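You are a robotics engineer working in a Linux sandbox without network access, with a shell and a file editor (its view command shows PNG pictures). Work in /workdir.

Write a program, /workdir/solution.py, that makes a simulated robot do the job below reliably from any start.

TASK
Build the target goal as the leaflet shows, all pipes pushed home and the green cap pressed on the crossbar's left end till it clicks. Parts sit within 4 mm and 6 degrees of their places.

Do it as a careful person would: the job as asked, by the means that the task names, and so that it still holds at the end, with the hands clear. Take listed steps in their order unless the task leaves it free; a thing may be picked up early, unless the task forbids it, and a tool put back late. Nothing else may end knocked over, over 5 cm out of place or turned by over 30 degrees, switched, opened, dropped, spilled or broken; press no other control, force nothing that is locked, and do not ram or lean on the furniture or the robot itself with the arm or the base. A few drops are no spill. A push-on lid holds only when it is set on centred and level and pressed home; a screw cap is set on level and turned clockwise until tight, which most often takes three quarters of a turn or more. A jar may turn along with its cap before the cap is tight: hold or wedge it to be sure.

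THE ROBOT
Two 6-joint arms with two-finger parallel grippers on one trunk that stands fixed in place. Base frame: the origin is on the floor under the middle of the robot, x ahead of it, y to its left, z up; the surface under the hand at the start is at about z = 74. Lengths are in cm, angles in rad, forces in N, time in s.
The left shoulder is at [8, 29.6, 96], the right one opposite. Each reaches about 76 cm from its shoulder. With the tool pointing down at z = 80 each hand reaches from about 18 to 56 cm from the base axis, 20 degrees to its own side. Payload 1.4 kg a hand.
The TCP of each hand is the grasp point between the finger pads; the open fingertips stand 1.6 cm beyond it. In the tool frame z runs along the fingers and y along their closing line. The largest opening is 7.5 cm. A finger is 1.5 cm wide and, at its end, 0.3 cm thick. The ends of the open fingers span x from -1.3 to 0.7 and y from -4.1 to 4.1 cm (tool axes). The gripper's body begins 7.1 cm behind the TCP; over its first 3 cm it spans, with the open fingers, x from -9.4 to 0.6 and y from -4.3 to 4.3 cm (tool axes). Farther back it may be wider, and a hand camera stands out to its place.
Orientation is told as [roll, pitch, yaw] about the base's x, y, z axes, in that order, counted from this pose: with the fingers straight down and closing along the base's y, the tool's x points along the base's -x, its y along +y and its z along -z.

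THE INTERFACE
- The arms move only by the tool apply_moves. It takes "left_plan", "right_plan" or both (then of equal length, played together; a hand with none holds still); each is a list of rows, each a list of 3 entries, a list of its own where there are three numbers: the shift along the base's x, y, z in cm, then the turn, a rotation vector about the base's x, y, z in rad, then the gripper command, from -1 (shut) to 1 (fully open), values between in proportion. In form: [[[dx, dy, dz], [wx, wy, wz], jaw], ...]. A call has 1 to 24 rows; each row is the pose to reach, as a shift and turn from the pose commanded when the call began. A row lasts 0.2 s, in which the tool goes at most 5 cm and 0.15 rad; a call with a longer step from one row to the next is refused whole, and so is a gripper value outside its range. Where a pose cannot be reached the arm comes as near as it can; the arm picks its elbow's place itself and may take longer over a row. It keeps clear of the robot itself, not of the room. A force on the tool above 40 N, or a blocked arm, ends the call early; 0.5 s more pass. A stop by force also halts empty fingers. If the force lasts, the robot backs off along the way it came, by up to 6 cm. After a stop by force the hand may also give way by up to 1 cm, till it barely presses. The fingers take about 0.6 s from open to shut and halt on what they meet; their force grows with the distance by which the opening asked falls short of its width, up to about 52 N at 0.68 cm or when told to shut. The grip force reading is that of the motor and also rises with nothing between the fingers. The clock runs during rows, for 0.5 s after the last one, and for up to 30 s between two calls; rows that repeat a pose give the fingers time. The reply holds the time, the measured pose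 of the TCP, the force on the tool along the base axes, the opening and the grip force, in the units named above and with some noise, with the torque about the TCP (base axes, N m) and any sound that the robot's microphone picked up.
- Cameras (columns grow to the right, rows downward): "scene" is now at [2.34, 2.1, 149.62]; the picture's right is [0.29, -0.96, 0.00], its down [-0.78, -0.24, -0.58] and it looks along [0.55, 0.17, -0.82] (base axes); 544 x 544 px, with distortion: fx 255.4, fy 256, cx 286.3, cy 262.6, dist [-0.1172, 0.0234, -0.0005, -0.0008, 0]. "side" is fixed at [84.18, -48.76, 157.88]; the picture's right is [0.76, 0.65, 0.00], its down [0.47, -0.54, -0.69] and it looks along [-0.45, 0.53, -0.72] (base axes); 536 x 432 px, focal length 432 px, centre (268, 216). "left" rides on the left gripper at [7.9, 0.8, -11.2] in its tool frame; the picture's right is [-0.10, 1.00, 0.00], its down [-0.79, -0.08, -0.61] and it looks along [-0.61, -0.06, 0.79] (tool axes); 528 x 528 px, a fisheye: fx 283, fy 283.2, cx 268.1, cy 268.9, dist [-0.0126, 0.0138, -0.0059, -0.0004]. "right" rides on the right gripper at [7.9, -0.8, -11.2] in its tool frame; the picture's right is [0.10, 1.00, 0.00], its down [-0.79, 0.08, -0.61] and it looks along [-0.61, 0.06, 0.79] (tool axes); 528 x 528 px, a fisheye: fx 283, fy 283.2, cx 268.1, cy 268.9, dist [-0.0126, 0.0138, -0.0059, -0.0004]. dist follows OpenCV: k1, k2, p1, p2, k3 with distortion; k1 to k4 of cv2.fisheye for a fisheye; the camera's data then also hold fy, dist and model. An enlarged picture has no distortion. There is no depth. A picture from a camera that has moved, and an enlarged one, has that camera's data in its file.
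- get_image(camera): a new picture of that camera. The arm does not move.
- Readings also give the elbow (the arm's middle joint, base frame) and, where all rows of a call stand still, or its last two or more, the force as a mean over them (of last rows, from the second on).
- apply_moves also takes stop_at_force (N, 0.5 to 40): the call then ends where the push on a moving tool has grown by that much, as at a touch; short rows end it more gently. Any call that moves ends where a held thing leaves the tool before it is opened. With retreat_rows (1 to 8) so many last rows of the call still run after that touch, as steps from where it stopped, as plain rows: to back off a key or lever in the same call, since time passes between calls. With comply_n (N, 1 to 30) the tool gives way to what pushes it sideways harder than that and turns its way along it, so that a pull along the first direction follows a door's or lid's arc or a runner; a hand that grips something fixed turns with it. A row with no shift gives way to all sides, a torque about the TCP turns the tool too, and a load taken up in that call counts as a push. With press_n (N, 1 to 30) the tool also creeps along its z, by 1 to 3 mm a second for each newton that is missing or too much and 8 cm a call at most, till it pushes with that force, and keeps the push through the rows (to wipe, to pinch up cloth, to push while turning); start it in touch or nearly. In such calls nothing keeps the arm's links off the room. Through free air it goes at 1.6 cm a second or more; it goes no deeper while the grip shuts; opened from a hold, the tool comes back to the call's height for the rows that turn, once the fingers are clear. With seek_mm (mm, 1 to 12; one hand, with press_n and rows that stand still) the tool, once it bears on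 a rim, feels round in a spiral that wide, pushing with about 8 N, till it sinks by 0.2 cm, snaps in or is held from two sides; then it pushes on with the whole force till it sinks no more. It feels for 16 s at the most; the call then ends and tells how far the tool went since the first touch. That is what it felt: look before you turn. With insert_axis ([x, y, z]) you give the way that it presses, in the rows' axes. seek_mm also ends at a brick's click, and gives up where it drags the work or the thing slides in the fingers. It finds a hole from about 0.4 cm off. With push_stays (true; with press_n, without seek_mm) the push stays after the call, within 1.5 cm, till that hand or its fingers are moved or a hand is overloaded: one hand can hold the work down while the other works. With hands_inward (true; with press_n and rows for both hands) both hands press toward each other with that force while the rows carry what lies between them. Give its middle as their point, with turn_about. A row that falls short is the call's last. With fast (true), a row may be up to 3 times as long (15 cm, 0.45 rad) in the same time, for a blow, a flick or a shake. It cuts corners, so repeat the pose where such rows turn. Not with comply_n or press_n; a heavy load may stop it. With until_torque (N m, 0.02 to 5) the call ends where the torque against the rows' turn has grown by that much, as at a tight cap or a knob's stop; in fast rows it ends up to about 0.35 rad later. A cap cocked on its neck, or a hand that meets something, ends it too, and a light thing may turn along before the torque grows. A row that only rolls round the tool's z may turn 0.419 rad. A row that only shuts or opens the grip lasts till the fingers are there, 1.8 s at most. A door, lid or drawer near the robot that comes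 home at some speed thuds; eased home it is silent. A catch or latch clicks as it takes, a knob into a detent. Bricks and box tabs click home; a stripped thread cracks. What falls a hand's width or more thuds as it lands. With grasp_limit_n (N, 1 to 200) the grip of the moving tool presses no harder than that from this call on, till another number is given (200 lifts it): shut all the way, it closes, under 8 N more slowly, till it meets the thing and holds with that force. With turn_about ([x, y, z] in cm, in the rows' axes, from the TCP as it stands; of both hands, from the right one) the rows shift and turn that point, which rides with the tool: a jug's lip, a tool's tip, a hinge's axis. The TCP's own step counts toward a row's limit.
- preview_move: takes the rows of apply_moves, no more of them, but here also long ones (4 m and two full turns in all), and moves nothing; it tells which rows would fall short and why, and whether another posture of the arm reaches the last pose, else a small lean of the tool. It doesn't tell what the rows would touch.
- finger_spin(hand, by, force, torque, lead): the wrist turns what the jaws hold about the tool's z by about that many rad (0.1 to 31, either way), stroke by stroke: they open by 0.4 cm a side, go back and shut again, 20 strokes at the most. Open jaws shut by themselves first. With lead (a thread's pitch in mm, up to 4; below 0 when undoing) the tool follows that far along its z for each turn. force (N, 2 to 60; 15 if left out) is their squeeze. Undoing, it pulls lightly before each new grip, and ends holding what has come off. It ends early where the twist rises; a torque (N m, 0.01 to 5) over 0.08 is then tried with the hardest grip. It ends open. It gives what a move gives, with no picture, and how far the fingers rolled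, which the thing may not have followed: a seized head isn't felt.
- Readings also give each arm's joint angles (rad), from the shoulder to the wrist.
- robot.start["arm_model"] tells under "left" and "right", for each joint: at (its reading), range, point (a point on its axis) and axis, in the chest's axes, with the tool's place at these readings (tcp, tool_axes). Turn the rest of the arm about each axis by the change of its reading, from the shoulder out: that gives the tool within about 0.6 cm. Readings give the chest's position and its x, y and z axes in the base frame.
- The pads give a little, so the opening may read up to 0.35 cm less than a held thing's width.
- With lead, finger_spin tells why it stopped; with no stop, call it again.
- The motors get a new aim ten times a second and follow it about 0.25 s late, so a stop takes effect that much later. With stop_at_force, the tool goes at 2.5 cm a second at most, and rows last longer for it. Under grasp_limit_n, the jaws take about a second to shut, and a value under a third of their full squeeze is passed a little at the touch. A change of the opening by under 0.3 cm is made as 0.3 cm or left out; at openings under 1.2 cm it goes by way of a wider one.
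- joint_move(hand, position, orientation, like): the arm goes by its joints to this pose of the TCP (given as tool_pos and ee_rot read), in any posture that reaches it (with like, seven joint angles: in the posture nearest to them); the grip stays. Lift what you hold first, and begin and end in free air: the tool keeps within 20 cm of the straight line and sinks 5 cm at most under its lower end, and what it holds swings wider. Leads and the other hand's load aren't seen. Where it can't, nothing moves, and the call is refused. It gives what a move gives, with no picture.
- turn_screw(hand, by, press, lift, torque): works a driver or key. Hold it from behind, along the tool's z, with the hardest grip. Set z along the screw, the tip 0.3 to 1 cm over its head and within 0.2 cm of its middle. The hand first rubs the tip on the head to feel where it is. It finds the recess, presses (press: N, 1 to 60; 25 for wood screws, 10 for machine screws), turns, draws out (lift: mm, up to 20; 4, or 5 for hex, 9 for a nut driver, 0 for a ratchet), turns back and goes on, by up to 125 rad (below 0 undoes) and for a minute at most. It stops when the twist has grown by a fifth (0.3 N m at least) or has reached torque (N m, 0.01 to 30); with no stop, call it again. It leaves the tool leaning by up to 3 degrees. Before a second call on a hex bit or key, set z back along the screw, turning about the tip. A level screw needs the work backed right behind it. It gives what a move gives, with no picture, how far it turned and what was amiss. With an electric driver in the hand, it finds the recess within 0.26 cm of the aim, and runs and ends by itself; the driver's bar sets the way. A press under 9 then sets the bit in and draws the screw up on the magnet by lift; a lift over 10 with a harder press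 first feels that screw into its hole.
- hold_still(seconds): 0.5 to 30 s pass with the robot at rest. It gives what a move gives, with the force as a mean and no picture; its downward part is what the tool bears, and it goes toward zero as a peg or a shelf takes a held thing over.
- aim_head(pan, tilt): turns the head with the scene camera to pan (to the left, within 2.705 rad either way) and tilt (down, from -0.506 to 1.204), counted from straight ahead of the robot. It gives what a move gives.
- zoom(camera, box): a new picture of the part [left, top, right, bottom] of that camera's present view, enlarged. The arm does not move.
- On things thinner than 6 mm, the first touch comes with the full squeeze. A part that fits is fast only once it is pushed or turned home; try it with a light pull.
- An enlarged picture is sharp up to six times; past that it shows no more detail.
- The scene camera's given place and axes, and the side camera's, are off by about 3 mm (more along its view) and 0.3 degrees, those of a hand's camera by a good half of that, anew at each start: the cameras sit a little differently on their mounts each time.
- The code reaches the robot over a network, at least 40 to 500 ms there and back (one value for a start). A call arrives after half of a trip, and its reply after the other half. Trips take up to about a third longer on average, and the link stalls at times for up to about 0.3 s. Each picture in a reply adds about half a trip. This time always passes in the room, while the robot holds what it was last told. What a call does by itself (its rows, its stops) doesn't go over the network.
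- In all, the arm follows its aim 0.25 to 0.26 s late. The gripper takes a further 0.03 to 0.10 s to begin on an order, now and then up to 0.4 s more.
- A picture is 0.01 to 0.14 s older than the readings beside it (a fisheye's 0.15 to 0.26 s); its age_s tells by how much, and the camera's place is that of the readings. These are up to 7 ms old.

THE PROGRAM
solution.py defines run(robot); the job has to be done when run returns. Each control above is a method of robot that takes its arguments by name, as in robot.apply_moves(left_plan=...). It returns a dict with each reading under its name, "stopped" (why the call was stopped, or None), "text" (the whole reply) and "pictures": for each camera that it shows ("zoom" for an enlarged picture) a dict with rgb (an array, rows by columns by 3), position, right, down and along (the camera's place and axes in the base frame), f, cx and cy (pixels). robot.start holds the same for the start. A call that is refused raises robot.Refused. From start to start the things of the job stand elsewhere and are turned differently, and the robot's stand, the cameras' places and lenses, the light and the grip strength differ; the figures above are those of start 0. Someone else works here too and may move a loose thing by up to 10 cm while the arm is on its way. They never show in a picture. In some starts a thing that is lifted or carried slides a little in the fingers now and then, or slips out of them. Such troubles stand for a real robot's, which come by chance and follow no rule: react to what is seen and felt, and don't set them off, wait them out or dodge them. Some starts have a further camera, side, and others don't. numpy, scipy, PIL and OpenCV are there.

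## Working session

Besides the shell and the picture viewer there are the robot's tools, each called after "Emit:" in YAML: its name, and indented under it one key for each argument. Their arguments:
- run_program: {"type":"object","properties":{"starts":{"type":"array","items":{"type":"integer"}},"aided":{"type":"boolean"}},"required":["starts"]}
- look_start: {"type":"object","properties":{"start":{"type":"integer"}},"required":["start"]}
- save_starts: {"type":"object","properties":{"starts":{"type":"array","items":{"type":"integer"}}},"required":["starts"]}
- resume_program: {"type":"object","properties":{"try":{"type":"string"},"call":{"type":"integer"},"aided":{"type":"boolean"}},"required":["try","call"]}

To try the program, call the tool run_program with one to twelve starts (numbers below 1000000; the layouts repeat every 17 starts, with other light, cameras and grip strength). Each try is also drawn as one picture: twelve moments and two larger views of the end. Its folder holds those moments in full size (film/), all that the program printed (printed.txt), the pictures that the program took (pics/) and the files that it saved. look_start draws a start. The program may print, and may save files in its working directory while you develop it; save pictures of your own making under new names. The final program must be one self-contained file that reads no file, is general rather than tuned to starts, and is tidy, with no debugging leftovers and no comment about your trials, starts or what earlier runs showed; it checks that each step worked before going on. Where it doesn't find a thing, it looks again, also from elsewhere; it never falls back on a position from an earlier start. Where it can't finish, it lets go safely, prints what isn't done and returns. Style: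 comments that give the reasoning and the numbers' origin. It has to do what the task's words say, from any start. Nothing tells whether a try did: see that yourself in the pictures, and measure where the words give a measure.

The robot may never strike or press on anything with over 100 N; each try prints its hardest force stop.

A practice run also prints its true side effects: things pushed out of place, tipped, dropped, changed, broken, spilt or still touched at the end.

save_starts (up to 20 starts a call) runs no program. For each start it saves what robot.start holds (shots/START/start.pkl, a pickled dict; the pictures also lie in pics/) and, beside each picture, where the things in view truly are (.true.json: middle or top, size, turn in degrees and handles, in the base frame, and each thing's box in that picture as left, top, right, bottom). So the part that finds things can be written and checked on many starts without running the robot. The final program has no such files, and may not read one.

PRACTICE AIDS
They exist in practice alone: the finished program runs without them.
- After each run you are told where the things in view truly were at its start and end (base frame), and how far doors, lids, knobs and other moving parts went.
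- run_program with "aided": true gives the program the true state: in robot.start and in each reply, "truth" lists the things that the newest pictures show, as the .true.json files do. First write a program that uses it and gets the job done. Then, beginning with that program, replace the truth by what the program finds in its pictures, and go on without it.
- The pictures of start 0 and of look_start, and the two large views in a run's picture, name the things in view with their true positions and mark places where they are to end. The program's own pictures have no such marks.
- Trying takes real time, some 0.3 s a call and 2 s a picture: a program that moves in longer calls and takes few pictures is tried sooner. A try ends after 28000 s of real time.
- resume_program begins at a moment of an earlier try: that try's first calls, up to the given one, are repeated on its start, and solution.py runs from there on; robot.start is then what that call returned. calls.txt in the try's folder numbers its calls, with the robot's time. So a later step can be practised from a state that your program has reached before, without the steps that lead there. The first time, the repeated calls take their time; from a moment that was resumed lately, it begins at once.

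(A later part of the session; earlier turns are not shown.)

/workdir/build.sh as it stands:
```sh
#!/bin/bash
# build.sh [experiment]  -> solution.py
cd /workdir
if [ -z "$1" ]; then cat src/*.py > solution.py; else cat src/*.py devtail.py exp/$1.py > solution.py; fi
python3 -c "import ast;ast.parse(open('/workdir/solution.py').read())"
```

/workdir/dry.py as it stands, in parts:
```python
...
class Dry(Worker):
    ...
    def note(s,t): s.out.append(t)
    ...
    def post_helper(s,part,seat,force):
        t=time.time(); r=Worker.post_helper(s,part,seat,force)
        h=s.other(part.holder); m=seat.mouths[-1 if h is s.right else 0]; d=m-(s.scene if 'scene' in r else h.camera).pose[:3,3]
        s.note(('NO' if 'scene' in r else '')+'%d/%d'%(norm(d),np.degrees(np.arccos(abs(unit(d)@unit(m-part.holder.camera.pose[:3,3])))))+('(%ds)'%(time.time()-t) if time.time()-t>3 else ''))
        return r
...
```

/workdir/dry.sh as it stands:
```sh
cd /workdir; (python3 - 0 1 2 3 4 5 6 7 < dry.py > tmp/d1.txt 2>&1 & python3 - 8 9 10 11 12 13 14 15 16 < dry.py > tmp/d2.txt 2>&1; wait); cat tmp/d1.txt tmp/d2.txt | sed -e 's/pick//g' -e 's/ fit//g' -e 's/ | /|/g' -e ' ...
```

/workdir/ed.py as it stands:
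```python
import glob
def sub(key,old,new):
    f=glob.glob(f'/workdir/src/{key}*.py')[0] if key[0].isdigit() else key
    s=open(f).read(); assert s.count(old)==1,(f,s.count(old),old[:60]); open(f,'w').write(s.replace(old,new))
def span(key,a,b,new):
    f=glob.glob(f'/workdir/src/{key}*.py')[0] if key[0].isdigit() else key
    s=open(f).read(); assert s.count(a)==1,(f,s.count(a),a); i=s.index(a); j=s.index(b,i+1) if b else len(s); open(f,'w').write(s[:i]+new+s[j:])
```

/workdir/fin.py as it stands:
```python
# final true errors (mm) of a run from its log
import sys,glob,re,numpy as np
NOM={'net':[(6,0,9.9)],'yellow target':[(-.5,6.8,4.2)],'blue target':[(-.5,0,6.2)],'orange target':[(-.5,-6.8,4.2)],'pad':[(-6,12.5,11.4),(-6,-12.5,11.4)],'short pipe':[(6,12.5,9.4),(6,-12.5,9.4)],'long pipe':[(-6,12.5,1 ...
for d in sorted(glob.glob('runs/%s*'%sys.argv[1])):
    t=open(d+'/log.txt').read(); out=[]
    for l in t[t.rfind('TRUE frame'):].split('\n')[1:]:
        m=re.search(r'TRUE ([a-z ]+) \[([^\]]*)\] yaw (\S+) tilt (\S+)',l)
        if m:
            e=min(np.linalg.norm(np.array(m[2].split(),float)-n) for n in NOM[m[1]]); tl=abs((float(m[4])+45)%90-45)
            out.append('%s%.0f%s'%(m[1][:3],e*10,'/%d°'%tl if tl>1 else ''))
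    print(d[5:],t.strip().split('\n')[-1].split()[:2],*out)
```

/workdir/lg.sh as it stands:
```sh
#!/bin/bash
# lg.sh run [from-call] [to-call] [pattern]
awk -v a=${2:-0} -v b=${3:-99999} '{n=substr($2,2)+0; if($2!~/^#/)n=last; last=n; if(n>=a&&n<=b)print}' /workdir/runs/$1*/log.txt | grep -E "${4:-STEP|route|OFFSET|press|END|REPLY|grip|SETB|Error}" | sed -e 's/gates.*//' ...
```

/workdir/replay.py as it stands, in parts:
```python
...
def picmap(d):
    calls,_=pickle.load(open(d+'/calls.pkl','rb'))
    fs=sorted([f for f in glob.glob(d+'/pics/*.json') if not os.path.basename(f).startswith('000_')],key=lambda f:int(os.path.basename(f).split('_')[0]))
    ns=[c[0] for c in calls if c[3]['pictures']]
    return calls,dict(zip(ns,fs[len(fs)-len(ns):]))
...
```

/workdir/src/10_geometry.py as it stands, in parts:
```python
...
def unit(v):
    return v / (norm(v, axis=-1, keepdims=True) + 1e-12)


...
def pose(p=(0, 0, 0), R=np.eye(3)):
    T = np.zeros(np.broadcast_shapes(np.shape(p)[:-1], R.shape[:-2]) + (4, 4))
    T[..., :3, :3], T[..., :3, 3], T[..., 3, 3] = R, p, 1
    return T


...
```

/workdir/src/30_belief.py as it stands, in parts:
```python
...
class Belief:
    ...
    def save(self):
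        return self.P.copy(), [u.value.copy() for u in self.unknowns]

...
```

```bash
cd /workdir && python3 - <<'EOF'
from ed import *
sub('dry.py',"d=m-(s.scene if 'scene' in r else h.camera).pose[:3,3]","d=m-(s.scene if h.name not in r else h.camera).pose[:3,3]\n        if len(r)==3: s.note('[s%d a%d]'%(np.degrees(np.arccos(abs(unit(d*(1,0,1))@unit((m-s.scene.pose[:3,3])*(1,0,1))))),np.degrees(np.arcsin(unit(d)@seat.pose[:3,2]))))")
sub('dry.py',"('NO' if 'scene' in r else '')","('NO' if h.name not in r else '')")
EOF
time ONLY="(2,14)" bash dry.sh
```

```text
0 2n:R>|cL> [s35 a34] [s37 a19]
1 2n:R|cR [s40 a21] [s75 a28]
2 2n:R|cL> [s45 a35] [s45 a20]
3 2n:R|cR [s39 a26] [s34 a26]
4 2n:R|cR [s42 a25] [s74 a35]
5 2n:R|cR [s75 a36] 18/50 [s74 a16]
6 2n:R>|cR [s40 a27] [s76 a34]
7 2n:R|cR [s36 a0] [s34 a29]
8 2n:R|cR [s39 a38] [s41 a24]
9 2n:R|cR [s37 a0] [s35 a30]
10 2n:R|cL> [s41 a23] [s40 a23]
11 2n:R>|cR [s40 a39] [s42 a25]
12 2n:R>|cL> [s38 a0] [s33 a15]
13 2n:R|cR [s76 a60] 24/57 [s42 a16]
14 2n:R|cL> [s44 a5] [s40 a20]
15 2n:R|cL> [s43 a17] [s40 a17]
16 2n:R|cR [s36 a0] [s34 a30]
real	0m42.769s
user	1m18.718s
sys	0m0.325s
```

```bash
cd /workdir && W=190 ./lg.sh 024_start59 795 880 "STEP|route|END|REPLY|grip|SETB|LOST|search|OFFSET" ; grep GAUGE runs/024_start5[79]/log.txt | cut -c16-; python3 - <<'EOF'
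import pickle,glob,collections
for d in ['runs/024_start57','runs/024_start59']:
    calls,_=pickle.load(open('/workdir/'+d+'/calls.pkl','rb'))
    t=collections.Counter();n=collections.Counter()
    for c in calls: t[c[1]]+=c[4]; n[c[1]]+=1
    print(d,{k:(n[k],int(v)) for k,v in t.items()})
EOF
```

```text
#799 grip right (4.55,) 4.54 0.1
#802 END [ 0.06 -0.16 -0.06] [-0.23 -0.19 0. ]
#803 STEP 15 green cap
#804 route green cap [ 67.24 -30.88 74.79] pick right at[-0.9 0. 2.3] z[ 0.6 0. -0.8] x[-0.8 0. -0.6] w2.8 0.8s
#815 grip right (0, 200) 2.71 57.2
#817 route green cap [ 67.37 -30.78 79.32] put 0.6s
#822 grip right (4.51,) 4.51 0.1
#823 route green cap [30.29 -5.45 75.17] pick left at[-0.5 0. 1.8] z[ 0.5 0. -0.9] x[-0.9 0. -0.5] w2.8 1.0s
#828 LOST green cap [30.27 -5.46 75.17]
#828 SETBACK the green cap is not where it was
#834 search green cap True [30.64 3.09 75.16] z [0. 0. 1.] [0.86 0.86 0.75 0.65 0. 0.4 0. 0. 0. 0. 0. 0. 0.86] 1s
#834 route green cap [30.64 3.09 75.16] pick left at[-1. 0. 2.3] z[ 0.7 0. -0.7] x[-0.7 0. -0.7] w2.8 1.1s
#841 grip left (0, 200) 2.75 57.0
#843 route green cap [30.74 3.33 79.46] fit 0.5s
#854 grip right (0, 200) 2.75 57.0
#857 OFFSET [ 0.16 -0.03 5.86] [-1.51 0.38 0. ] 
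#860 OFFSET [ 0.45 -0.15 3.19] [-0.25 0.07 0. ] 
#863 OFFSET [0.08 0.03 2.22] [-0. 0.1 0. ] 
#867 OFFSET [-0.04 -0.03 1.04] [-0.35 -0.01 0. ] 
#872 REPLY ['heard: snap'] None
#877 grip left (4.55,) 4.54 0.0
#880 END [-0. -0.02 0.16] [ 0.12 -0.19 0. ]
7/log.txt:2638 #914 GAUGE black cap [ 0.05  0.05 -0.  ]
7/log.txt:2659 #923 GAUGE black cap [ 0.1  -0.02 -0.  ]
7/log.txt:2680 #932 GAUGE tee [-0.28  0.07  0.  ]
7/log.txt:2726 #945 GAUGE tee [-0.18  0.14  0.  ]
7/log.txt:2767 #957 GAUGE tee [-0.19  0.1   0.  ]
7/log.txt:2807 #968 GAUGE tee [ 0.    0.05 -0.  ]
7/log.txt:2830 #978 GAUGE tee [-0.01  0.05  0.  ]
7/log.txt:2852 #986 GAUGE tee [-0.16  0.37  0.  ]
7/log.txt:2917 #998 GAUGE tee [-0.14  0.31  0.  ]
7/log.txt:2962 #1010 GAUGE tee [-0.1   0.31  0.  ]
7/log.txt:3012 #1022 GAUGE tee [-0.1   0.28  0.  ]
7/log.txt:3054 #1031 GAUGE tee [ 0.04 -0.03 -0.  ]
7/log.txt:3075 #1039 GAUGE tee [-0.04  0.02  0.  ]
9/log.txt:3318 #891 GAUGE black cap [ 0.06  0.06 -0.  ]
9/log.txt:3336 #899 GAUGE black cap [ 0.12 -0.05 -0.  ]
9/log.txt:3358 #909 GAUGE tee [-0.19  0.08  0.  ]
9/log.txt:3435 #922 GAUGE tee [-0.22  0.06  0.  ]
9/log.txt:3511 #934 GAUGE tee [-0.1   0.11  0.  ]
9/log.txt:3586 #944 GAUGE tee [ 0.05  0.02 -0.  ]
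9/log.txt:3609 #953 GAUGE tee [ 0.06  0.11 -0.  ]
9/log.txt:3633 #961 GAUGE tee [-0.08  0.31  0.  ]
9/log.txt:3714 #973 GAUGE tee [-0.03  0.24 -0.  ]
9/log.txt:3775 #985 GAUGE tee [-0.02  0.26 -0.  ]
9/log.txt:3849 #997 GAUGE tee [-0.02  0.24 -0.  ]
9/log.txt:3929 #1009 GAUGE tee [ 0.03 -0.   -0.  ]
9/log.txt:3956 #1018 GAUGE tee [ 0.   -0.04  0.  ]
runs/024_start57 {'aim_head': (1, 0), 'get_image': (166, 172), 'apply_moves': (583, 2171), 'zoom': (294, 227)}
runs/024_start59 {'aim_head': (1, 0), 'get_image': (166, 276), 'apply_moves': (564, 2801), 'zoom': (291, 359)}
```

```bash
cd /workdir && ./build.sh f1 && rm -rf runs/024*/pics runs/00* runs/01*
```

```text
(no output)
```

Emit:
run_program:
  starts: [84,70,61,62,64,65]
  aided: true

```text
start 84: the program ran to its end; ended at 2697 s after 1274 calls; force stops 0; side effects: none; picture: runs/025_start84/film.png
truly, at the start (base frame, cm): goal frame middle [54.8, -5.1, 76.9], turned -89.0 degrees; long pipe middle [41.3, 22.6, 76.9], turned -90.0 degrees; short pipe middle [59.8, 22.6, 76.9], turned -90.0 degrees; post pad middle [36.9, 33.7, 80.1], turned 73.0 degrees; tee fitting middle [36.8, -28.0, 77.3], turned -90.0 degrees; slip cap middle [53.3, -33.9, 75.7], turned -104.0 degrees; long pipe middle [41.3, 17.1, 76.9], turned -90.0 degrees; short pipe middle [59.8, 17.1, 76.9], turned -90.0 degrees; post pad middle [51.8, 41.7, 79.5], turned -112.0 degrees; tee fitting middle [44.3, -28.0, 77.3], turned -90.0 degrees; slip cap middle [57.3, -28.0, 75.7], turned -90.0 degrees; net panel middle [49.2, -50.3, 78.0], turned 176.0 degrees; yellow target middle [49.8, -36.5, 78.4], turned -90.0 degrees; blue target middle [59.8, -36.5, 80.4], turned -90.0 degrees; orange target middle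 [39.8, -36.5, 78.4], turned -90.0 degrees; crossbar middle [49.8, 28.1, 76.9], turned -90.0 degrees
truly, at the end (base frame, cm): goal frame middle [54.8, -5.1, 76.9], turned -89.0 degrees; long pipe middle [49.0, -17.6, 85.4], turned 64.0 degrees; short pipe middle [61.0, -17.5, 83.4], turned -160.0 degrees; post pad middle [48.6, 7.4, 85.4], turned -33.0 degrees; tee fitting middle [49.0, -17.5, 94.2], turned -90.0 degrees; slip cap middle [61.1, -17.5, 89.2], turned -37.0 degrees; long pipe middle [48.7, 7.4, 85.4], turned 134.0 degrees; short pipe middle [60.6, 7.5, 83.4], turned -157.0 degrees; post pad middle [48.9, -17.6, 85.4], turned -172.0 degrees; tee fitting middle [48.8, 7.5, 94.2], turned -89.0 degrees; slip cap middle [60.7, 7.5, 89.2], turned -78.0 degrees; net panel middle [60.8, -5.0, 83.9], turned -89.0 degrees; yellow target middle [54.2, 1.7, 78.2], turned -89.0 degrees; blue target middle [54.3, -5.1, 80.2], turned -89.0 degrees; orange target middle [54.4, -11.9, 78.2], turned -86.0 degrees; crossbar middle [48.9, -5.3, 95.3], turned -179.0 degrees
Giving up: the green cap is nowhere to be seen
missing ['green cap'] setbacks [974, 1039, 1100, 1158, 1207, 1272]

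start 70: the program ran to its end; ended at 1732 s after 990 calls; force stops 0; side effects: none; picture: runs/025_start70/film.png
truly, at the start (base frame, cm): goal frame middle [38.0, -0.7, 76.9], turned -99.0 degrees; long pipe middle [30.8, 27.0, 76.9], turned -92.0 degrees; short pipe middle [49.3, 26.4, 76.9], turned -92.0 degrees; post pad middle [34.5, 38.7, 80.1], turned 68.0 degrees; tee fitting middle [26.8, -23.0, 77.3], turned -90.0 degrees; slip cap middle [41.3, -23.0, 75.7], turned -90.0 degrees; long pipe middle [30.6, 21.5, 76.9], turned -92.0 degrees; short pipe middle [49.1, 20.9, 76.9], turned -92.0 degrees; post pad middle [49.6, 47.0, 79.5], turned -164.0 degrees; tee fitting middle [34.3, -23.0, 77.3], turned -90.0 degrees; slip cap middle [46.2, -25.4, 75.7], turned -54.0 degrees; net panel middle [40.6, -45.5, 78.0], turned -3.0 degrees; yellow target middle [39.8, -31.5, 78.4], turned -90.0 degrees; blue target middle [49.8, -31.5, 80.4], turned -90.0 degrees; orange target middle [29.8, -31.5, 78.4], turned -90.0 degrees; crossbar middle [39.4, 32.2, 76.9], turned -92.0 degrees
truly, at the end (base frame, cm): goal frame middle [38.0, -0.7, 76.9], turned -99.0 degrees; long pipe middle [30.2, -12.1, 85.4], turned 165.0 degrees; short pipe middle [41.9, -14.0, 83.4], turned -21.0 degrees; post pad middle [34.1, 12.5, 85.4], turned -55.0 degrees; tee fitting middle [30.2, -12.0, 94.2], turned -99.0 degrees; slip cap middle [46.0, 10.7, 89.2], turned 26.0 degrees; long pipe middle [34.0, 12.5, 85.4], turned -72.0 degrees; short pipe middle [46.0, 10.7, 83.4], turned 147.0 degrees; post pad middle [30.2, -12.1, 85.4], turned 126.0 degrees; tee fitting middle [33.9, 12.5, 94.2], turned -99.0 degrees; slip cap middle [42.0, -14.0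, 89.2], turned 3.0 degrees; net panel middle [43.9, -1.7, 83.9], turned 81.0 degrees; yellow target middle [38.7, 6.0, 78.2], turned -99.0 degrees; blue target middle [37.5, -0.6, 80.2], turned -99.0 degrees; orange target middle [36.4, -7.4, 78.2], turned 81.0 degrees; crossbar middle [32.1, 0.2, 95.3], turned 171.0 degrees
missing [] setbacks []

start 61: the program ran to its end; ended at 1973 s after 1093 calls; force stops 0; side effects: none; picture: runs/025_start61/film.png
truly, at the start (base frame, cm): goal frame middle [46.0, -6.0, 76.9], turned -96.0 degrees; long pipe middle [37.5, 23.1, 76.9], turned -90.0 degrees; short pipe middle [56.0, 23.2, 76.9], turned -90.0 degrees; post pad middle [32.5, 34.3, 80.1], turned 24.0 degrees; tee fitting middle [31.8, -28.0, 77.3], turned -90.0 degrees; slip cap middle [44.7, -28.4, 75.7], turned 167.0 degrees; long pipe middle [37.5, 17.6, 76.9], turned -90.0 degrees; short pipe middle [56.0, 17.7, 76.9], turned -90.0 degrees; post pad middle [42.4, 34.8, 80.1], turned 175.0 degrees; tee fitting middle [39.3, -28.0, 77.3], turned -90.0 degrees; slip cap middle [50.2, -32.4, 75.7], turned 180.0 degrees; net panel middle [44.8, -43.5, 78.6], turned 0.0 degrees; yellow target middle [44.8, -36.5, 78.4], turned -90.0 degrees; blue target middle [54.8, -36.5, 80.4], turned -90.0 degrees; orange target middle [34.8, -36.5, 78.4], turned -90.0 degrees; crossbar middle [45.9, 28.7, 76.9], turned -90.0 degrees
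truly, at the end (base frame, cm): goal frame middle [46.0, -6.0, 76.9], turned -96.0 degrees; long pipe middle [38.8, -17.8, 85.4], turned 72.0 degrees; short pipe middle [50.8, -19.0, 83.4], turned -167.0 degrees; post pad middle [38.8, -17.7, 85.4], turned -95.0 degrees; tee fitting middle [38.8, -17.8, 94.2], turned -96.0 degrees; slip cap middle [53.2, 5.9, 89.2], turned 154.0 degrees; long pipe middle [41.3, 7.0, 85.4], turned 136.0 degrees; short pipe middle [53.2, 5.9, 83.4], turned 133.0 degrees; post pad middle [41.2, 7.0, 85.4], turned 120.0 degrees; tee fitting middle [41.3, 7.0, 94.2], turned -96.0 degrees; slip cap middle [50.8, -19.0, 89.2], turned -89.0 degrees; net panel middle [52.0, -6.6, 83.9], turned 84.0 degrees; yellow target middle [46.2, 0.8, 78.2], turned -96.0 degrees; blue target middle [45.5, -6.0, 80.2], turned -96.0 degrees; orange target middle [44.8, -12.7, 78.2], turned 84.0 degrees; crossbar middle [40.0, -5.5, 95.3], turned -6.0 degrees
missing [] setbacks [871, 1007, 1009, 1011, 1013, 1015]

start 62: the program ran to its end; ended at 2033 s after 1005 calls; force stops 0; side effects: none; picture: runs/025_start62/film.png
truly, at the start (base frame, cm): goal frame middle [44.1, -4.6, 76.9], turned -94.0 degrees; long pipe middle [31.3, 22.6, 76.9], turned -90.0 degrees; short pipe middle [49.8, 22.6, 76.9], turned -90.0 degrees; post pad middle [24.4, 34.9, 80.1], turned 165.0 degrees; tee fitting middle [26.8, -28.0, 77.3], turned -90.0 degrees; slip cap middle [41.2, -29.9, 75.7], turned -139.0 degrees; long pipe middle [31.3, 17.1, 76.9], turned -90.0 degrees; short pipe middle [49.8, 17.1, 76.9], turned -90.0 degrees; post pad middle [35.9, 41.3, 79.5], turned 13.0 degrees; tee fitting middle [34.3, -28.0, 77.3], turned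 -90.0 degrees; slip cap middle [47.3, -28.0, 75.7], turned -90.0 degrees; net panel middle [39.8, -43.5, 78.6], turned 0.0 degrees; yellow target middle [39.8, -36.5, 78.4], turned -90.0 degrees; blue target middle [49.8, -36.5, 80.4], turned -90.0 degrees; orange target middle [29.8, -36.5, 78.4], turned -90.0 degrees; crossbar middle [39.8, 28.1, 76.9], turned -90.0 degrees
truly, at the end (base frame, cm): goal frame middle [44.1, -4.6, 76.9], turned -94.0 degrees; long pipe middle [37.3, -16.6, 85.4], turned 170.0 degrees; short pipe middle [49.3, -17.5, 83.4], turned -170.0 degrees; post pad middle [38.9, 8.2, 85.4], turned 47.0 degrees; tee fitting middle [37.2, -16.5, 94.2], turned -94.0 degrees; slip cap middle [49.3, -17.5, 89.2], turned -86.0 degrees; long pipe middle [38.9, 8.3, 85.4], turned -176.0 degrees; short pipe middle [50.9, 7.5, 83.4], turned 135.0 degrees; post pad middle [37.3, -16.7, 85.4], turned -111.0 degrees; tee fitting middle [38.9, 8.3, 94.2], turned -94.0 degrees; slip cap middle [50.9, 7.5, 89.2], turned 6.0 degrees; net panel middle [50.0, -4.9, 83.9], turned 86.0 degrees; yellow target middle [44.0, 2.2, 78.2], turned -94.0 degrees; blue target middle [43.6, -4.6, 80.2], turned -94.0 degrees; orange target middle [43.1, -11.4, 78.2], turned 86.0 degrees; crossbar middle [38.0, -4.2, 95.3], turned -4.0 degrees
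missing [] setbacks []

start 64: the program ran to its end; ended at 2091 s after 1000 calls; force stops 0; side effects: none; picture: runs/025_start64/film.png
truly, at the start (base frame, cm): goal frame middle [40.5, -4.7, 76.9], turned -103.0 degrees; long pipe middle [31.3, 22.6, 76.9], turned -90.0 degrees; short pipe middle [49.8, 22.6, 76.9], turned -90.0 degrees; post pad middle [31.3, 40.9, 79.5], turned 164.0 degrees; tee fitting middle [26.8, -28.0, 77.3], turned -90.0 degrees; slip cap middle [41.3, -28.0, 75.7], turned -90.0 degrees; long pipe middle [31.3, 17.1, 76.9], turned -90.0 degrees; short pipe middle [49.8, 17.1, 76.9], turned -90.0 degrees; post pad middle [45.0, 33.9, 80.1], turned -11.0 degrees; tee fitting middle [34.3, -28.0, 77.3], turned -90.0 degrees; slip cap middle [45.4, -32.9, 75.7], turned 69.0 degrees; net panel middle [39.8, -43.5, 78.6], turned 0.0 degrees; yellow target middle [39.8, -36.5, 78.4], turned -90.0 degrees; blue target middle [49.8, -36.5, 80.4], turned -90.0 degrees; orange target middle [29.8, -36.5, 78.4], turned -90.0 degrees; crossbar middle [39.8, 28.1, 76.9], turned -90.0 degrees
truly, at the end (base frame, cm): goal frame middle [40.5, -4.7, 76.9], turned -103.0 degrees; long pipe middle [31.9, -15.6, 85.4], turned 160.0 degrees; short pipe middle [43.6, -18.3, 83.4], turned -160.0 degrees; post pad middle [31.9, -15.6, 85.4], turned 31.0 degrees; tee fitting middle [31.8, -15.5, 94.2], turned -103.0 degrees; slip cap middle [49.1, 6.2, 89.2], turned -12.0 degrees; long pipe middle [37.3, 8.8, 85.4], turned 173.0 degrees; short pipe middle [49.1, 6.1, 83.4], turned -9.0 degrees; post pad middle [37.3, 8.8, 85.4], turned -35.0 degrees; tee fitting middle [37.3, 8.8, 94.2], turned -102.0 degrees; slip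 cap middle [43.6, -18.2, 89.2], turned 158.0 degrees; net panel middle [46.3, -6.1, 83.9], turned 77.0 degrees; yellow target middle [41.5, 2.0, 78.2], turned -103.0 degrees; blue target middle [39.9, -4.7, 80.2], turned -103.0 degrees; orange target middle [38.5, -11.3, 78.2], turned 77.0 degrees; crossbar middle [34.5, -3.5, 95.3], turned -13.0 degrees
missing [] setbacks []

start 65: the program ran to its end; ended at 2460 s after 1156 calls; force stops 0; side effects: none; picture: runs/025_start65/film.png
truly, at the start (base frame, cm): goal frame middle [46.5, 4.9, 76.9], turned -99.0 degrees; long pipe middle [38.6, 32.3, 76.9], turned -91.0 degrees; short pipe middle [57.1, 32.1, 76.9], turned -91.0 degrees; post pad middle [38.3, 51.3, 79.5], turned 27.0 degrees; tee fitting middle [31.8, -18.0, 77.3], turned -90.0 degrees; slip cap middle [46.3, -18.0, 75.7], turned -90.0 degrees; long pipe middle [38.5, 26.8, 76.9], turned -91.0 degrees; short pipe middle [57.0, 26.6, 76.9], turned -91.0 degrees; post pad middle [49.7, 52.3, 79.5], turned 68.0 degrees; tee fitting middle [39.3, -18.0, 77.3], turned -90.0 degrees; slip cap middle [48.5, -23.9, 75.7], turned 111.0 degrees; net panel middle [44.8, -33.5, 78.6], turned 0.0 degrees; yellow target middle [44.8, -26.5, 78.4], turned -90.0 degrees; blue target middle [54.8, -26.5, 80.4], turned -90.0 degrees; orange target middle [34.8, -26.5, 78.4], turned -90.0 degrees; crossbar middle [47.2, 37.7, 76.9], turned -91.0 degrees
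truly, at the end (base frame, cm): goal frame middle [46.5, 4.9, 76.9], turned -99.0 degrees; long pipe middle [38.7, -6.5, 85.4], turned 118.0 degrees; short pipe middle [50.5, -8.4, 83.4], turned -163.0 degrees; post pad middle [42.5, 18.2, 85.4], turned -35.0 degrees; tee fitting middle [38.8, -6.5, 94.2], turned -98.0 degrees; slip cap middle [53.9, 16.2, 90.4], turned -139.0 degrees; long pipe middle [42.4, 18.2, 85.4], turned 148.0 degrees; short pipe middle [54.2, 16.3, 83.4], turned 149.0 degrees; post pad middle [38.7, -6.5, 85.4], turned -6.0 degrees; tee fitting middle [42.3, 18.2, 94.2], turned -98.0 degrees; slip cap middle [50.6, -8.4, 89.2], turned -177.0 degrees; net panel middle [52.4, 3.9, 83.9], turned 82.0 degrees; yellow target middle [47.0, 11.7, 78.2], turned -99.0 degrees; blue target middle [45.9, 5.0, 80.2], turned -99.0 degrees; orange target middle [44.9, -1.8, 78.2], turned -99.0 degrees; crossbar middle [40.5, 5.7, 95.3], turned 172.0 degrees
missing [] setbacks [715, 1024]
```

```bash
cd /workdir; python3 - 025 < fin.py; for r in runs/025*; do echo $r $(ls $r/pics 2>/dev/null | wc -l); grep -E "SETB|LOST|REPLY" $r/log.txt | cut -c1-260; done
```

```text
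025_start61 ['4428', '#1093'] net0 yel0 blu0 ora0 pad1 pad1 sho1 sho1 cro2 lon1 lon1 tee1 tee1 bla1 bla1
025_start62 ['4356', '#1005'] net1 yel1 blu0 ora1 pad1 pad1 sho1 sho1 cro2 lon1 lon1 tee2 tee1/2° bla1 bla1
025_start64 ['4554', '#1000'] net1 yel1 blu2 ora1 pad1 pad2 sho1 sho1 cro2 lon2 lon1 tee2 tee1 bla1 bla1
025_start65 ['5902', '#1156'] net1 yel1 blu1 ora1 pad0 pad1 sho0 sho2 cro2 lon1 lon1 tee2 tee2 bla1 bla13/20°
025_start70 ['3950', '#990'] net1 yel2 blu0 ora1 pad1 pad1 sho1 sho1 cro1 lon1 lon1 tee1 tee1 bla0 bla1
025_start84 ['4739', '#1274'] net0 yel0 blu0 ora0 pad1 pad2 sho0 sho0 cro2 lon2 lon1 tee3 tee2 bla1 bla1
runs/025_start61 1008
3463 #871 LOST green cap [31.7  -6.4  74.87]
3463 #871 SETBACK the green cap is not where it was
3700 #917   REPLY ['heard: snap'] None
4091 #1007   REPLY ['right hand out of reach, approached as far as the arm can: row 12 (row 12: the arm would meet the other arm; short by 3.6 cm and 0.087 rad)'] None
4091 #1007 SETBACK the arm fell short
4093 #1009   REPLY ['right hand out of reach, approached as far as the arm can: row 2 (row 2: the arm would meet the other arm; short by 1.4 cm and 0.035 rad)'] None
4093 #1009 SETBACK the arm fell short
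4094 #1011   REPLY ['right hand out of reach, approached as far as the arm can: row 1 (row 1: the arm would meet the other arm; short by 0.5 cm and 0.017 rad)'] None
4094 #1011 SETBACK the arm fell short
4096 #1013   REPLY ['right hand out of reach, approached as far as the arm can: row 1 (row 1: the arm would meet the other arm; short by 0.4 cm and 0.017 rad)'] None
4096 #1013 SETBACK the arm fell short
4098 #1015   REPLY ['right hand out of reach, approached as far as the arm can: row 1 (row 1: the arm would meet the other arm; short by 0.5 cm and 0.017 rad)'] None
4098 #1015 SETBACK the arm fell short
runs/025_start62 930
4011 #914   REPLY ['heard: snap'] None
runs/025_start64 908
3900 #867   REPLY ['heard: snap'] None
runs/025_start65 1126
3260 #715 SETBACK the tee does not go in
5044 #1024 SETBACK the green cap cannot be made out at its place
5350 #1061   REPLY ['heard: snap'] None
runs/025_start70 940
3794 #941   REPLY ['heard: snap'] None
runs/025_start84 1184
3972 #974   REPLY ['heard: thud', 'stopped in row 18 (left hand): the held thing left the tool; the commanded pose is now the measured one'] stopped in row 18 (left hand): the held thing left the tool; the commanded pose is now the measured one
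3972 #974 SETBACK stopped in row 18 (left hand): the held thing left the tool; the commanded pose is now the measured one
3976 #976 LOST green cap [42.35 -3.35 95.18]
4136 #1039 SETBACK the green cap is nowhere to be seen
4297 #1100 SETBACK the green cap is nowhere to be seen
4442 #1158 SETBACK the green cap is nowhere to be seen
4568 #1207 LOST green cap [49.09  3.64 74.38]
4568 #1207 SETBACK no way to bring the green cap to its place
4733 #1272 SETBACK the green cap is nowhere to be seen
```

```bash
cd /workdir && grep -E "TRUE black cap \[ *[0-9.]+ +1" runs/025_start65/log.txt | cut -c1-140; grep -E "STEP|GAUGE" runs/025_start65/log.txt | cut -c1-80 | tr '\n' ';'
```

```text
1285 #262 TRUE black cap [ 5.94 12.38 15.2 ] yaw 9.0 tilt 1.0 [14.1 16.3] believed [ 6.03 12.31 15.02] [  0.41  -0.01 -10.8 ]
1511 #311 TRUE black cap [ 5.92 12.48 15.2 ] yaw 9.0 tilt 0.0 [14.1 16.3] believed [ 6.04 12.33 15.03] [  0.42   0.03 -10.74]
1662 #352 TRUE black cap [ 5.92 12.48 15.2 ] yaw 9.0 tilt 0.0 [14.1 16.3] believed [ 6.05 12.33 15.05] [  0.43   0.05 -10.75]
1811 #392 TRUE black cap [ 5.92 12.48 15.2 ] yaw 9.0 tilt 0.0 [14.1 16.3] believed [ 6.02 12.43 15.06] [  0.26   0.08 -10.75]
1953 #435 TRUE black cap [ 5.92 12.48 15.2 ] yaw 9.0 tilt 0.0 [14.1 16.3] believed [ 6.04 12.43 15.09] [  0.32   0.17 -10.73]
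2157 #489 TRUE black cap [ 5.92 12.48 15.2 ] yaw 9.0 tilt 0.0 [14.1 16.3] believed [ 6.02 12.45 15.05] [  0.17   0.06 -10.72]
2366 #541 TRUE black cap [ 5.92 12.48 15.2 ] yaw 9.0 tilt 0.0 [14.1 16.3] believed [ 6.02 12.44 15.06] [  0.1    0.05 -10.7 ]
2526 #586 TRUE black cap [ 5.92 12.48 15.2 ] yaw 9.0 tilt 0.0 [14.1 16.3] believed [ 6.07 12.47 15.02] [ -0.11   0.   -10.7 ]
2810 #641 TRUE black cap [ 5.47 12.11 16.4 ] yaw -39.0 tilt 20.0 [14.8 18. ] believed [ 6.07 12.46 15.03] [ -0.09   0.01 -10.7 ]
3538 #764 TRUE black cap [ 5.57 12.12 16.4 ] yaw -40.0 tilt 20.0 [14.8 18. ] believed [ 6.03 12.34 14.95] [  0.15   0.11 -10.69]
3788 #810 TRUE black cap [ 5.57 12.12 16.4 ] yaw -40.0 tilt 20.0 [14.8 18. ] believed [ 6.03 12.34 14.95] [  0.16   0.11 -10.69]
4737 #964 TRUE black cap [ 5.56 12.22 16.4 ] yaw -40.0 tilt 20.0 [14.8 18. ] believed [ 6.05 12.37 15.08] [  1.52   1.   -10.71]
5432 #1072 TRUE black cap [ 5.56 12.22 16.4 ] yaw -40.0 tilt 20.0 [14.8 18. ] believed [ 6.03 12.43 15.15] [  1.83   0.99 -10.72]
5902 #1156 TRUE black cap [ 5.54 12.32 16.4 ] yaw -40.0 tilt 20.0 [14.8 18. ] believed [ 6.46 12.56 15.27] [  2.61   0.59 -10.64]
 491 #26 STEP 0 short pipe; 634 #73 STEP 1 short pipe; 902 #152 STEP 2 net;1110 #209 STEP 3 black cap;1285 #262 STEP 4 black cap;1511 #311 STEP 5 yellow target;1662 #352 STEP 6 orange target;1812 #392 STEP 7 blue target;1953 #435 STEP 8 long pipe;2157 #489 STEP 9 long pipe;2366 #541 STEP 10 pad;2526 #586 STEP 11 pad;2810 #641 STEP 12 tee;3538 #764 STEP 13 tee;3788 #810 STEP 14 crossbar;4737 #964 STEP 15 green cap;5452 #1079 GAUGE black cap [ 0.02 -0.08 -0.  ];5477 #1087 GAUGE black cap [ 0.09 -0.07 -0.  ];5502 #1095 GAUGE tee [ 0.26  0.05 -0.  ];5580 #1107 GAUGE tee [ 0.25 -0.01 -0.  ];5675 #1119 GAUGE tee [ 0.25  0.03 -0.  ];5770 #1128 GAUGE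 tee [ 0.14  0.07 -0.  ];5827 #1133 GAUGE tee [ 0.02  0.04 -0.  ];5861 #1143 GAUGE tee [-0.08  0.04  0.  ];5887 #1151 GAUGE tee [ 0.15  0.03 -0.  ];
```

```bash
cd /workdir && W=200 ./lg.sh 025_start65 586 640 "STEP|route|END|REPLY|grip|SETB|LOST|search|OFFSET|move|press" | sed -e 's/ dq .* F/ F/'; W=200 ./lg.sh 025_start65 245 262 "END|press"
```

```text
#586 STEP 11 pad
#587 route pad [49.39 52.45 79.22] pick left at[-0.1 0. 7.4] z[ 0.7 0. -0.7] x[-0.7 0. -0.7] w4.0 1.3s
#589 move right 26 [ 22.63 -32.61 131.86] err [-0.15 0.12 0.02] F [ 0. -1. 1.]
#591 move left 26 [46.61 50.86 84.39] err [0.08 0.06 0.12] F [ 1. 0. -0.]
#593 move left 5 [49.09 52.31 81.03] err [-0.16 -0.04 -0.08] F [-0. -0. -0.]
#595 move left 1 [49.1 52.33 81.12] err [-0.17 -0.04 0.03] F [-0. -0. -0.]
#597 grip left (0, 15) 3.91 16.2
#598 move left 6 [49.12 52.35 85.54] err [ 0.02 0.03 -0.08] F [ 1. -1. -0.]
#599 route pad [49.44 52.45 83.68] fit 1.0s
#601 move left 23 [ 38.61 -5.92 104.52] err [-0.13 0.14 -0.44] F [-0. -0. -1.]
#603 move right 20 [ 42.64 -15.19 100.31] err [ 0.04 -0.04 -0.09] F [ 0. -1. 0.]
#606 OFFSET [ 1.38 -1.41 17.74] [-11.87 -12.19 0. ] 
#609 move left 48 [ 38.04 -5.17 102.7 ] err [-0. -0.06 0.21] F [ 0. -0. 1.]
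#611 OFFSET [-0.72 0.53 15.6 ] [-2.65 -1.37 0. ] 
#612 move left 16 [ 38.6 -5.89 101.43] err [-0.16 0.05 -0.1 ] F [-2. 1. -1.]
#614 OFFSET [-0.31 0.06 13.89] [-1.22 0.41 0. ] 
#615 move left 2 [ 38.79 -6.12 101.99] err [ 0.05 -0.13 0.25] F [ 2. -2. 2.]
#617 OFFSET [ 0.15 -0.14 14.52] [-1.71 -0.79 0. ] 
#618 move left 6 [ 38.74 -6.15 101.63] err [ 0.01 0.01 -0.16] F [1. 0. 0.]
#620 OFFSET [ 0.14 0.02 14.12] [-0.6 -0.59 0. ] 
#621 move left 2 [ 38.82 -6.22 101. ] err [ 0. -0.01 0.1 ] F [-1. 0. -1.]
#623 OFFSET [ 0.03 -0.02 13.49] [-0.35 0.25 0. ] 
#624 move left 6 [38.7 -6.15 97.8 ] err [-0.02 0.08 -0.2 ] F [ 0. -1. 0.]
#625 move left 6 [38.73 -6.24 94.77] err [ 0.01 -0.02 -0.03] F [1. 0. 1.]
#626 move left 6 [38.73 -6.13 91.77] err [0.01 0.09 0. ] F [-0. -0. -0.]
#627 move left 6 [38.69 -6.2 88.76] err [-0.03 0.01 -0.01] F [ 1. -1. -0.]
#628 move left 3 [38.69 -6.19 87.59] err [-0.03 0.02 0.08] F [-1. 1. 1.]
#630 move right 24 [ 48.18 -14.05 100.57] err [-0.07 0.05 -0.09] F [-1. 0. -1.]
#632 press 4 F [-0.4 0.4 2.3] [-0.05 0.01 -0.05] [-0.14 -0.09 0. ] 3.83
#633 press 1.0 F [-0.6 0.5 1.2] [-0.02 0. 0.03] [-0.18 -0.18 0. ] 3.83
#634 press 0 F [-0.6 1.1 0.1] [-0.06 -0.04 0.03] [-0.18 -0.18 0. ] 3.83
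#637 grip left (5.63,) 5.63 0.1
#638 move left 3 [37.55 -4.7 91.98] err [ 0.14 -0.1 0.42] F [-0. -0. 1.]
#640 END [-0.04 -0.06 -0.03] [-0.15 0.1 0. ]
#249 press 4 F [1.7 0. 0.7] [-0.16 0.05 1.02] [ 0.11 0.67 -0. ] 2.75
#250 press 8 F [ 1.9 -1.2 2.5] [-0.28 0.17 0.38] [ 0.46 1.07 -0. ] 2.75
#251 press 8 F [ 1.1 -0.3 6.6] [-0.21 0.16 0.24] [ 0.43 0.84 -0. ] 2.75
#252 press 12 F [ 1.4 -0.5 11.3] [-0.11 0.04 -0.23] [ 0.25 0.5 -0. ] 2.75
#253 press 16 F [ 1.1 0.1 15.9] [-0.16 -0.01 -0.35] [ 0.13 0.56 -0. ] 2.75
#254 press 4.0 F [0.5 0.4 6.9] [-0.01 -0.14 -0.14] [-0.26 0.13 0. ] 2.75
#255 press 0 F [0.6 0.1 3.3] [ 0.08 -0.16 0.03] [-0.48 -0.15 0. ] 2.75
#261 END [ 0.08 -0.22 -0.01] [ 0.41 -0.05 0. ]
```

```bash
cd /workdir && W=200 ./lg.sh 025_start84 925 1040 "STEP|route|END|REPLY|grip|SETB|LOST|search|OFFSET|move|press" | sed -e 's/ dq .* F/ F/' | head -60
```

```text
#929 OFFSET [-0.06 -0.1 6. ] [-0.07 0.2 0. ] 
#930 move right 6 [ 48.8 -23.78 95.68] err [ 0.08 0.08 -0.07] F [ 0. -1. 0.]
#931 move right 5 [ 48.67 -20.93 95.71] err [-0.04 -0.07 -0.04] F [ 0. -1. -2.]
#935 grip right (4.55,) 4.55 0.0
#936 move right 4 [ 47.54 -23.17 99.49] err [0.05 0.06 0.08] F [-0. 0. -0.]
#939 END [-0.03 -0.05 0.09] [-0.03 0.09 0. ]
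#940 STEP 15 green cap
#941 route green cap [ 63.16 -27.78 75.39] pick right at[-0.5 0. 1.8] z[ 0.5 0. -0.9] x[-0.9 0. -0.5] w2.8 0.9s
#942 move left 21 [ 23.99 32.88 131.76] err [-0.04 0.19 -0.09] F [ 1. -1. -1.]
#944 move right 18 [ 60.46 -27.95 80.12] err [0.1 0.18 0.03] F [-1. -0. -0.]
#946 move right 5 [ 62.29 -27.86 76.09] err [-0.24 0.02 -0.15] F [1. 0. 1.]
#948 move right 1 [ 62.59 -28.01 76.39] err [ 0.01 -0.02 0.14] F [-1. 0. -0.]
#950 move right 1 [ 62.56 -27.9 76.4 ] err [0.06 0.16 0.14] F [-2. -0. 0.]
#952 grip right (0, 200) 2.73 55.2
#953 move right 6 [ 62.34 -27.87 80.71] err [-0.23 -0. -0.23] F [-1. -0. -0.]
#954 route green cap [ 62.84 -27.77 79.75] put 0.6s
#957 move right 37 [40.03 -4.99 78.8 ] err [-0.07 0.05 -0.21] F [ 0. -1. 0.]
#959 move right 6 [40.05 -5.1 75.98] err [-0.04 -0.02 -0.06] F [ 1. -0. -0.]
#960 grip right (4.53,) 4.53 0.0
#961 move right 4 [37.88 -5.65 79.93] err [0.03 0.04 0.06] F [-1. 0. -0.]
#961 route green cap [40.57 -4.97 74.94] pick left at[-0.9 0. 2.3] z[ 0.6 0. -0.8] x[-0.8 0. -0.6] w2.8 1.9s
#963 move right 28 [ 22.77 -33.13 131.58] err [-0.45 -0.06 -0.21] F [-0. -1. -1.]
#965 move left 31 [37.98 -2.4 80.09] err [-0.05 0.01 0.23] F [-0. 0. -0.]
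#967 move left 5 [39.89 -4.15 76.09] err [-0.09 0.16 -0.16] F [-0. -0. -0.]
#969 move left 1 [39.83 -4.22 76.12] err [-0.11 0.11 -0.1 ] F [ 0. 0. -1.]
#971 grip left (0, 200) 2.73 54.8
#972 move left 6 [39.78 -4.19 80.55] err [-0.02 0.06 -0.07] F [ 0. -0. 0.]
#973 route green cap [40.61 -4.92 79.29] fit 0.6s
#974 REPLY ['heard: thud', 'stopped in row 18 (left hand): the held thing left the tool; the commanded pose is now the measured one'] stopped in row 18 (left hand): the held thing left the tool; the c
#974 SETBACK stopped in row 18 (left hand): the held thing left the tool; the commanded pose is now the measured one
#976 grip left (0, 200) 0.0 39.9
#976 LOST green cap [42.35 -3.35 95.18]
#977 grip left (1.8,) 1.8 0.0
#978 move left 4 [ 39.97 -0.63 100.43] err [ 0.2 -0.24 0.54] F [ 0. -1. 1.]
#981 move left 20 [ 23.75 32.85 131.73] err [-0.27 0.16 -0.12] F [ 0. -0. -1.]
#984 search green cap False [42.35 -3.35 95.18] z [0.08 0.17 0.98] [0. 0. 0. 0. 0. 0. 0. 0. 0. 0. 0.17 0.15 0. 0. 0. ] 1s
#984 search green cap False [42.35 -3.35 95.18] z [0.08 0.17 0.98] [0. 0. 0. 0.14 0. 0. 0. 0. 0. 0. 0.16 0. 0. 0. 0. ] 1s
#986 move right 21 [ 35.12 -12.48 90.45] err [-0.54 -0.1 -0.2 ] F [-1. 0. -1.]
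#988 search green cap False [42.35 -3.35 95.18] z [0.08 0.17 0.98] [0 0] 0s
#988 search green cap False [42.35 -3.35 95.18] z [0.08 0.17 0.98] [0 0] 0s
#990 move right 21 [ 31.31 -13.49 91.49] err [-0.36 -0.03 -0.02] F [-0. -1. 0.]
#992 search green cap False [42.35 -3.35 95.18] z [0.08 0.17 0.98] [0 0 0 0 0 0 0 0 0 0] 1s
#992 search green cap False [42.35 -3.35 95.18] z [0.08 0.17 0.98] [0 0 0 0 0 0 0 0 0 0] 1s
#994 move right 23 [ 22.73 -33.2 131.34] err [-0.49 -0.13 -0.42] F [ 0. 0. -1.]
#996 move left 20 [32.55 13.54 90.76] err [0.07 0.02 0.03] F [-1. 0. -0.]
#998 search green cap False [42.35 -3.35 95.18] z [0.08 0.17 0.98] [0.28 0. 0. 0. 0. 0. 0. ] 1s
#998 search green cap False [42.35 -3.35 95.18] z [0.08 0.17 0.98] [0.32 0. 0. 0. 0. 0. 0. ] 0s
#999 move left 15 [58.97 27.96 92.13] err [-0.07 -0.04 0.08] F [-2. -0. -1.]
#1001 search green cap False [42.35 -3.35 95.18] z [0.08 0.17 0.98] [0 0] 0s
#1001 search green cap False [42.35 -3.35 95.18] z [0.08 0.17 0.98] [0 0] 0s
#1003 move left 22 [ 23.75 32.57 131.9 ] err [-0.27 -0.15 0.04] F [-0. 0. -1.]
#1005 move right 19 [ 22.59 -34.45 90.42] err [-0.39 0.15 -0.24] F [-0. 0. 0.]
#1007 search green cap False [42.35 -3.35 95.18] z [0.08 0.17 0.98] [0. 0. 0. 0. 0. 0. 0.19 0. 0. 0. 0. ] 1s
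#1007 search green cap False [42.35 -3.35 95.18] z [0.08 0.17 0.98] [0 0 0 0 0 0 0 0 0 0 0] 1s
#1009 move right 23 [ 51.62 -51.05 91.13] err [-0.39 0.09 -0.8 ] F [ 2. -1. 1.]
#1011 search green cap False [42.35 -3.35 95.18] z [0.08 0.17 0.98] [0 0] 0s
#1011 search green cap False [42.35 -3.35 95.18] z [0.08 0.17 0.98] [0 0] 0s
#1013 move right 24 [ 22.36 -33.27 131.76] err [-0.86 -0.2 -0.01] F [-0. 0. -0.]
#1014 move left 20 [20.4 32.57 90.8 ] err [-0. 0.16 0.07] F [ 0. -1. -0.]
#1016 search green cap False [42.35 -3.35 95.18] z [0.08 0.17 0.98] [0 0 0 0 0 0 0 0 0 0 0] 1s
```

```bash
cd /workdir && cat > tmp/pp.py <<'EOF'
# pp.py run size cols n1 n2 ... : montage of raw pictures
import sys; from replay import picmap; import glob,subprocess
d=glob.glob('runs/'+sys.argv[1]+'*')[0]; calls,pm=picmap(d)
from PIL import Image,ImageDraw
size,cols=int(sys.argv[2]),int(sys.argv[3]); ns=[int(x) for x in sys.argv[4:] if int(x) in pm]
im=Image.new('RGB',(size*cols,size*((len(ns)+cols-1)//cols)))
for i,n in enumerate(ns):
    p=Image.open(pm[n][:-4]+'png').convert('RGB').resize((size,size),Image.LANCZOS); ImageDraw.Draw(p).text((2,2),str(n),fill='yellow'); im.paste(p,(i%cols*size,i//cols*size))
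im.save('tmp/m.png')
EOF
python3 - 025_start84 520 3 970 973 983 987 991 997 1206 1207 1274 < tmp/pp.py; W=200 ./lg.sh 025_start84 1200 1208 "search"; python3 - <<'EOF'
import pickle,numpy as np
np.set_printoptions(precision=1,suppress=True,linewidth=200)
for d,ns in (('025_start84',(974,)),('025_start65',(600,601))):
    calls,_=pickle.load(open('/workdir/runs/'+d+'/calls.pkl','rb'))
    for c in calls:
        if c[0] in ns:
            print(c[0],last,c[3]['text'][:400]); print((np.array([r[0] for r in c[2]['left_plan']])+last).tolist().__repr__()[:0]); print((np.array([r[0] for r in c[2]['left_plan']])+last).T)
        if 'left_tool_pos' in c[3]: last=np.array(c[3]['left_tool_pos'])
EOF
```

```text
#1201 search green cap False [42.35 -3.35 95.18] z [0.08 0.17 0.98] [0 0] 0s
#1201 search green cap False [42.35 -3.35 95.18] z [0.08 0.17 0.98] [0 0] 0s
#1207 search green cap False [42.35 -3.35 95.18] z [0.08 0.17 0.98] [0. 0. 0. 0.16 0. 0. 0. 0. 0. 0. 0. ] 1s
#1207 search green cap True [49.09 3.64 74.38] z [ 0. -0. 1.] [0. 0. 0. 0. 0. 0. 0. 0. 0.31 0. 0. 0.29] 1s
974 [39.8 -5.1 81.5] clock: 1892.0
left_tool_pos: [41.64, -3.08, 97.54]
left_ee_rot: [-0.271, -0.683, -0.457]
left_force: [-1.2, 0.2, -1.2]
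left_wrist_torque: [-0.01, -0.03, 0.02]
left_opening: 0.0
left_grip_force: 39.7
left_joint angles: [0.691, 0.349, 0.0, 1.56, 0.513, 1.45, 0.182]
left_elbow: [14.51, 23.0, 120.81]
right_tool_pos: [23.23, -33.2, 130.8]
right_ee_rot: [-0.113, -1.306, -0.061]
right_force: [-0.2, 0.0, 

[[ 39.6  39.4  39.   38.8  38.5  38.2  37.8  37.4  38.2  38.8  39.1  39.5  39.7  39.9  39.9  40.3  40.9  41.5  42.1  42.7  43.3  43.9  44.4  44.9]
 [ -4.5  -4.   -4.   -3.7  -3.4  -3.1  -2.7  -2.3  -3.4  -3.6  -3.9  -4.2  -4.4  -4.6  -4.5  -4.2  -3.6  -3.   -2.3  -1.5  -0.7   0.2   1.1   2.1]
 [ 81.8  82.2  82.6  83.   83.5  84.   84.7  85.3  86.7  88.   89.6  91.4  93.5  95.8  97.3  97.8  98.5  99.3 100.2 101.2 102.2 103.3 104.4 105.7]]
600 [49.4 52.2 86. ] clock: 1300.4
left_tool_pos: [47.91, 2.47, 101.66]
left_ee_rot: [0.016, -0.789, -0.66]
left_force: [-0.6, -0.8, -1.4]
left_wrist_torque: [0.09, -0.05, 0.01]
left_opening: 3.83
left_grip_force: 11.9
left_joint angles: [0.571, 0.347, 0.0, 1.428, 0.578, 1.522, -0.063]
left_elbow: [15.31, 24.1, 120.8]
right_tool_pos: [23.45, -32.71, 130.75]
right_ee_rot: [0.059, -1.309, -0.215]
right_force: [0.1, 0.1,

[[ 49.9  50.6  51.1  51.7  52.5  53.3  54.3  55.2  56.   56.3  56.5  56.6  56.6  56.4  56.1  55.7  55.1  54.4  53.6  52.7  51.7  50.7  49.6  47.4]
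 [ 52.   51.   50.1  49.   47.5  45.5  43.   39.8  36.1  34.   31.9  29.6  27.3  24.9  22.6  20.2  17.8  15.5  13.2  11.1   9.1   7.2   5.4   2.4]
 [ 87.   87.7  88.   88.4  88.8  89.5  90.3  91.2  92.3  93.   93.6  94.3  95.   95.7  96.4  97.2  97.9  98.6  99.4 100.1 100.8 101.4 102.1 103.2]]
601 [ 47.9   2.5 101.7] clock: 1303.3
left_tool_pos: [38.73, -6.18, 105.11]
left_ee_rot: [-0.001, -0.778, -0.918]
left_force: [-0.3, -0.2, -1.1]
left_wrist_torque: [0.0, -0.02, 0.03]
left_opening: 3.83
left_grip_force: 12.2
left_joint angles: [0.817, 0.318, 0.0, 1.325, 0.724, 1.497, -0.073]
left_elbow: [13.01, 22.52, 121.09]
right_tool_pos: [23.45, -32.72, 130.75]
right_ee_rot: [0.059, -1.309, -0.216]
right_force: [-1.0,

[[ 45.8  43.9  42.3  41.1  40.   39.2  38.5  38.5  39.3]
 [ -0.   -1.9  -3.4  -4.5  -5.2  -5.8  -6.3  -6.3  -6.2]
 [102.6 103.5 104.1 104.6 105.  105.3 105.6 105.6 103.9]]
```

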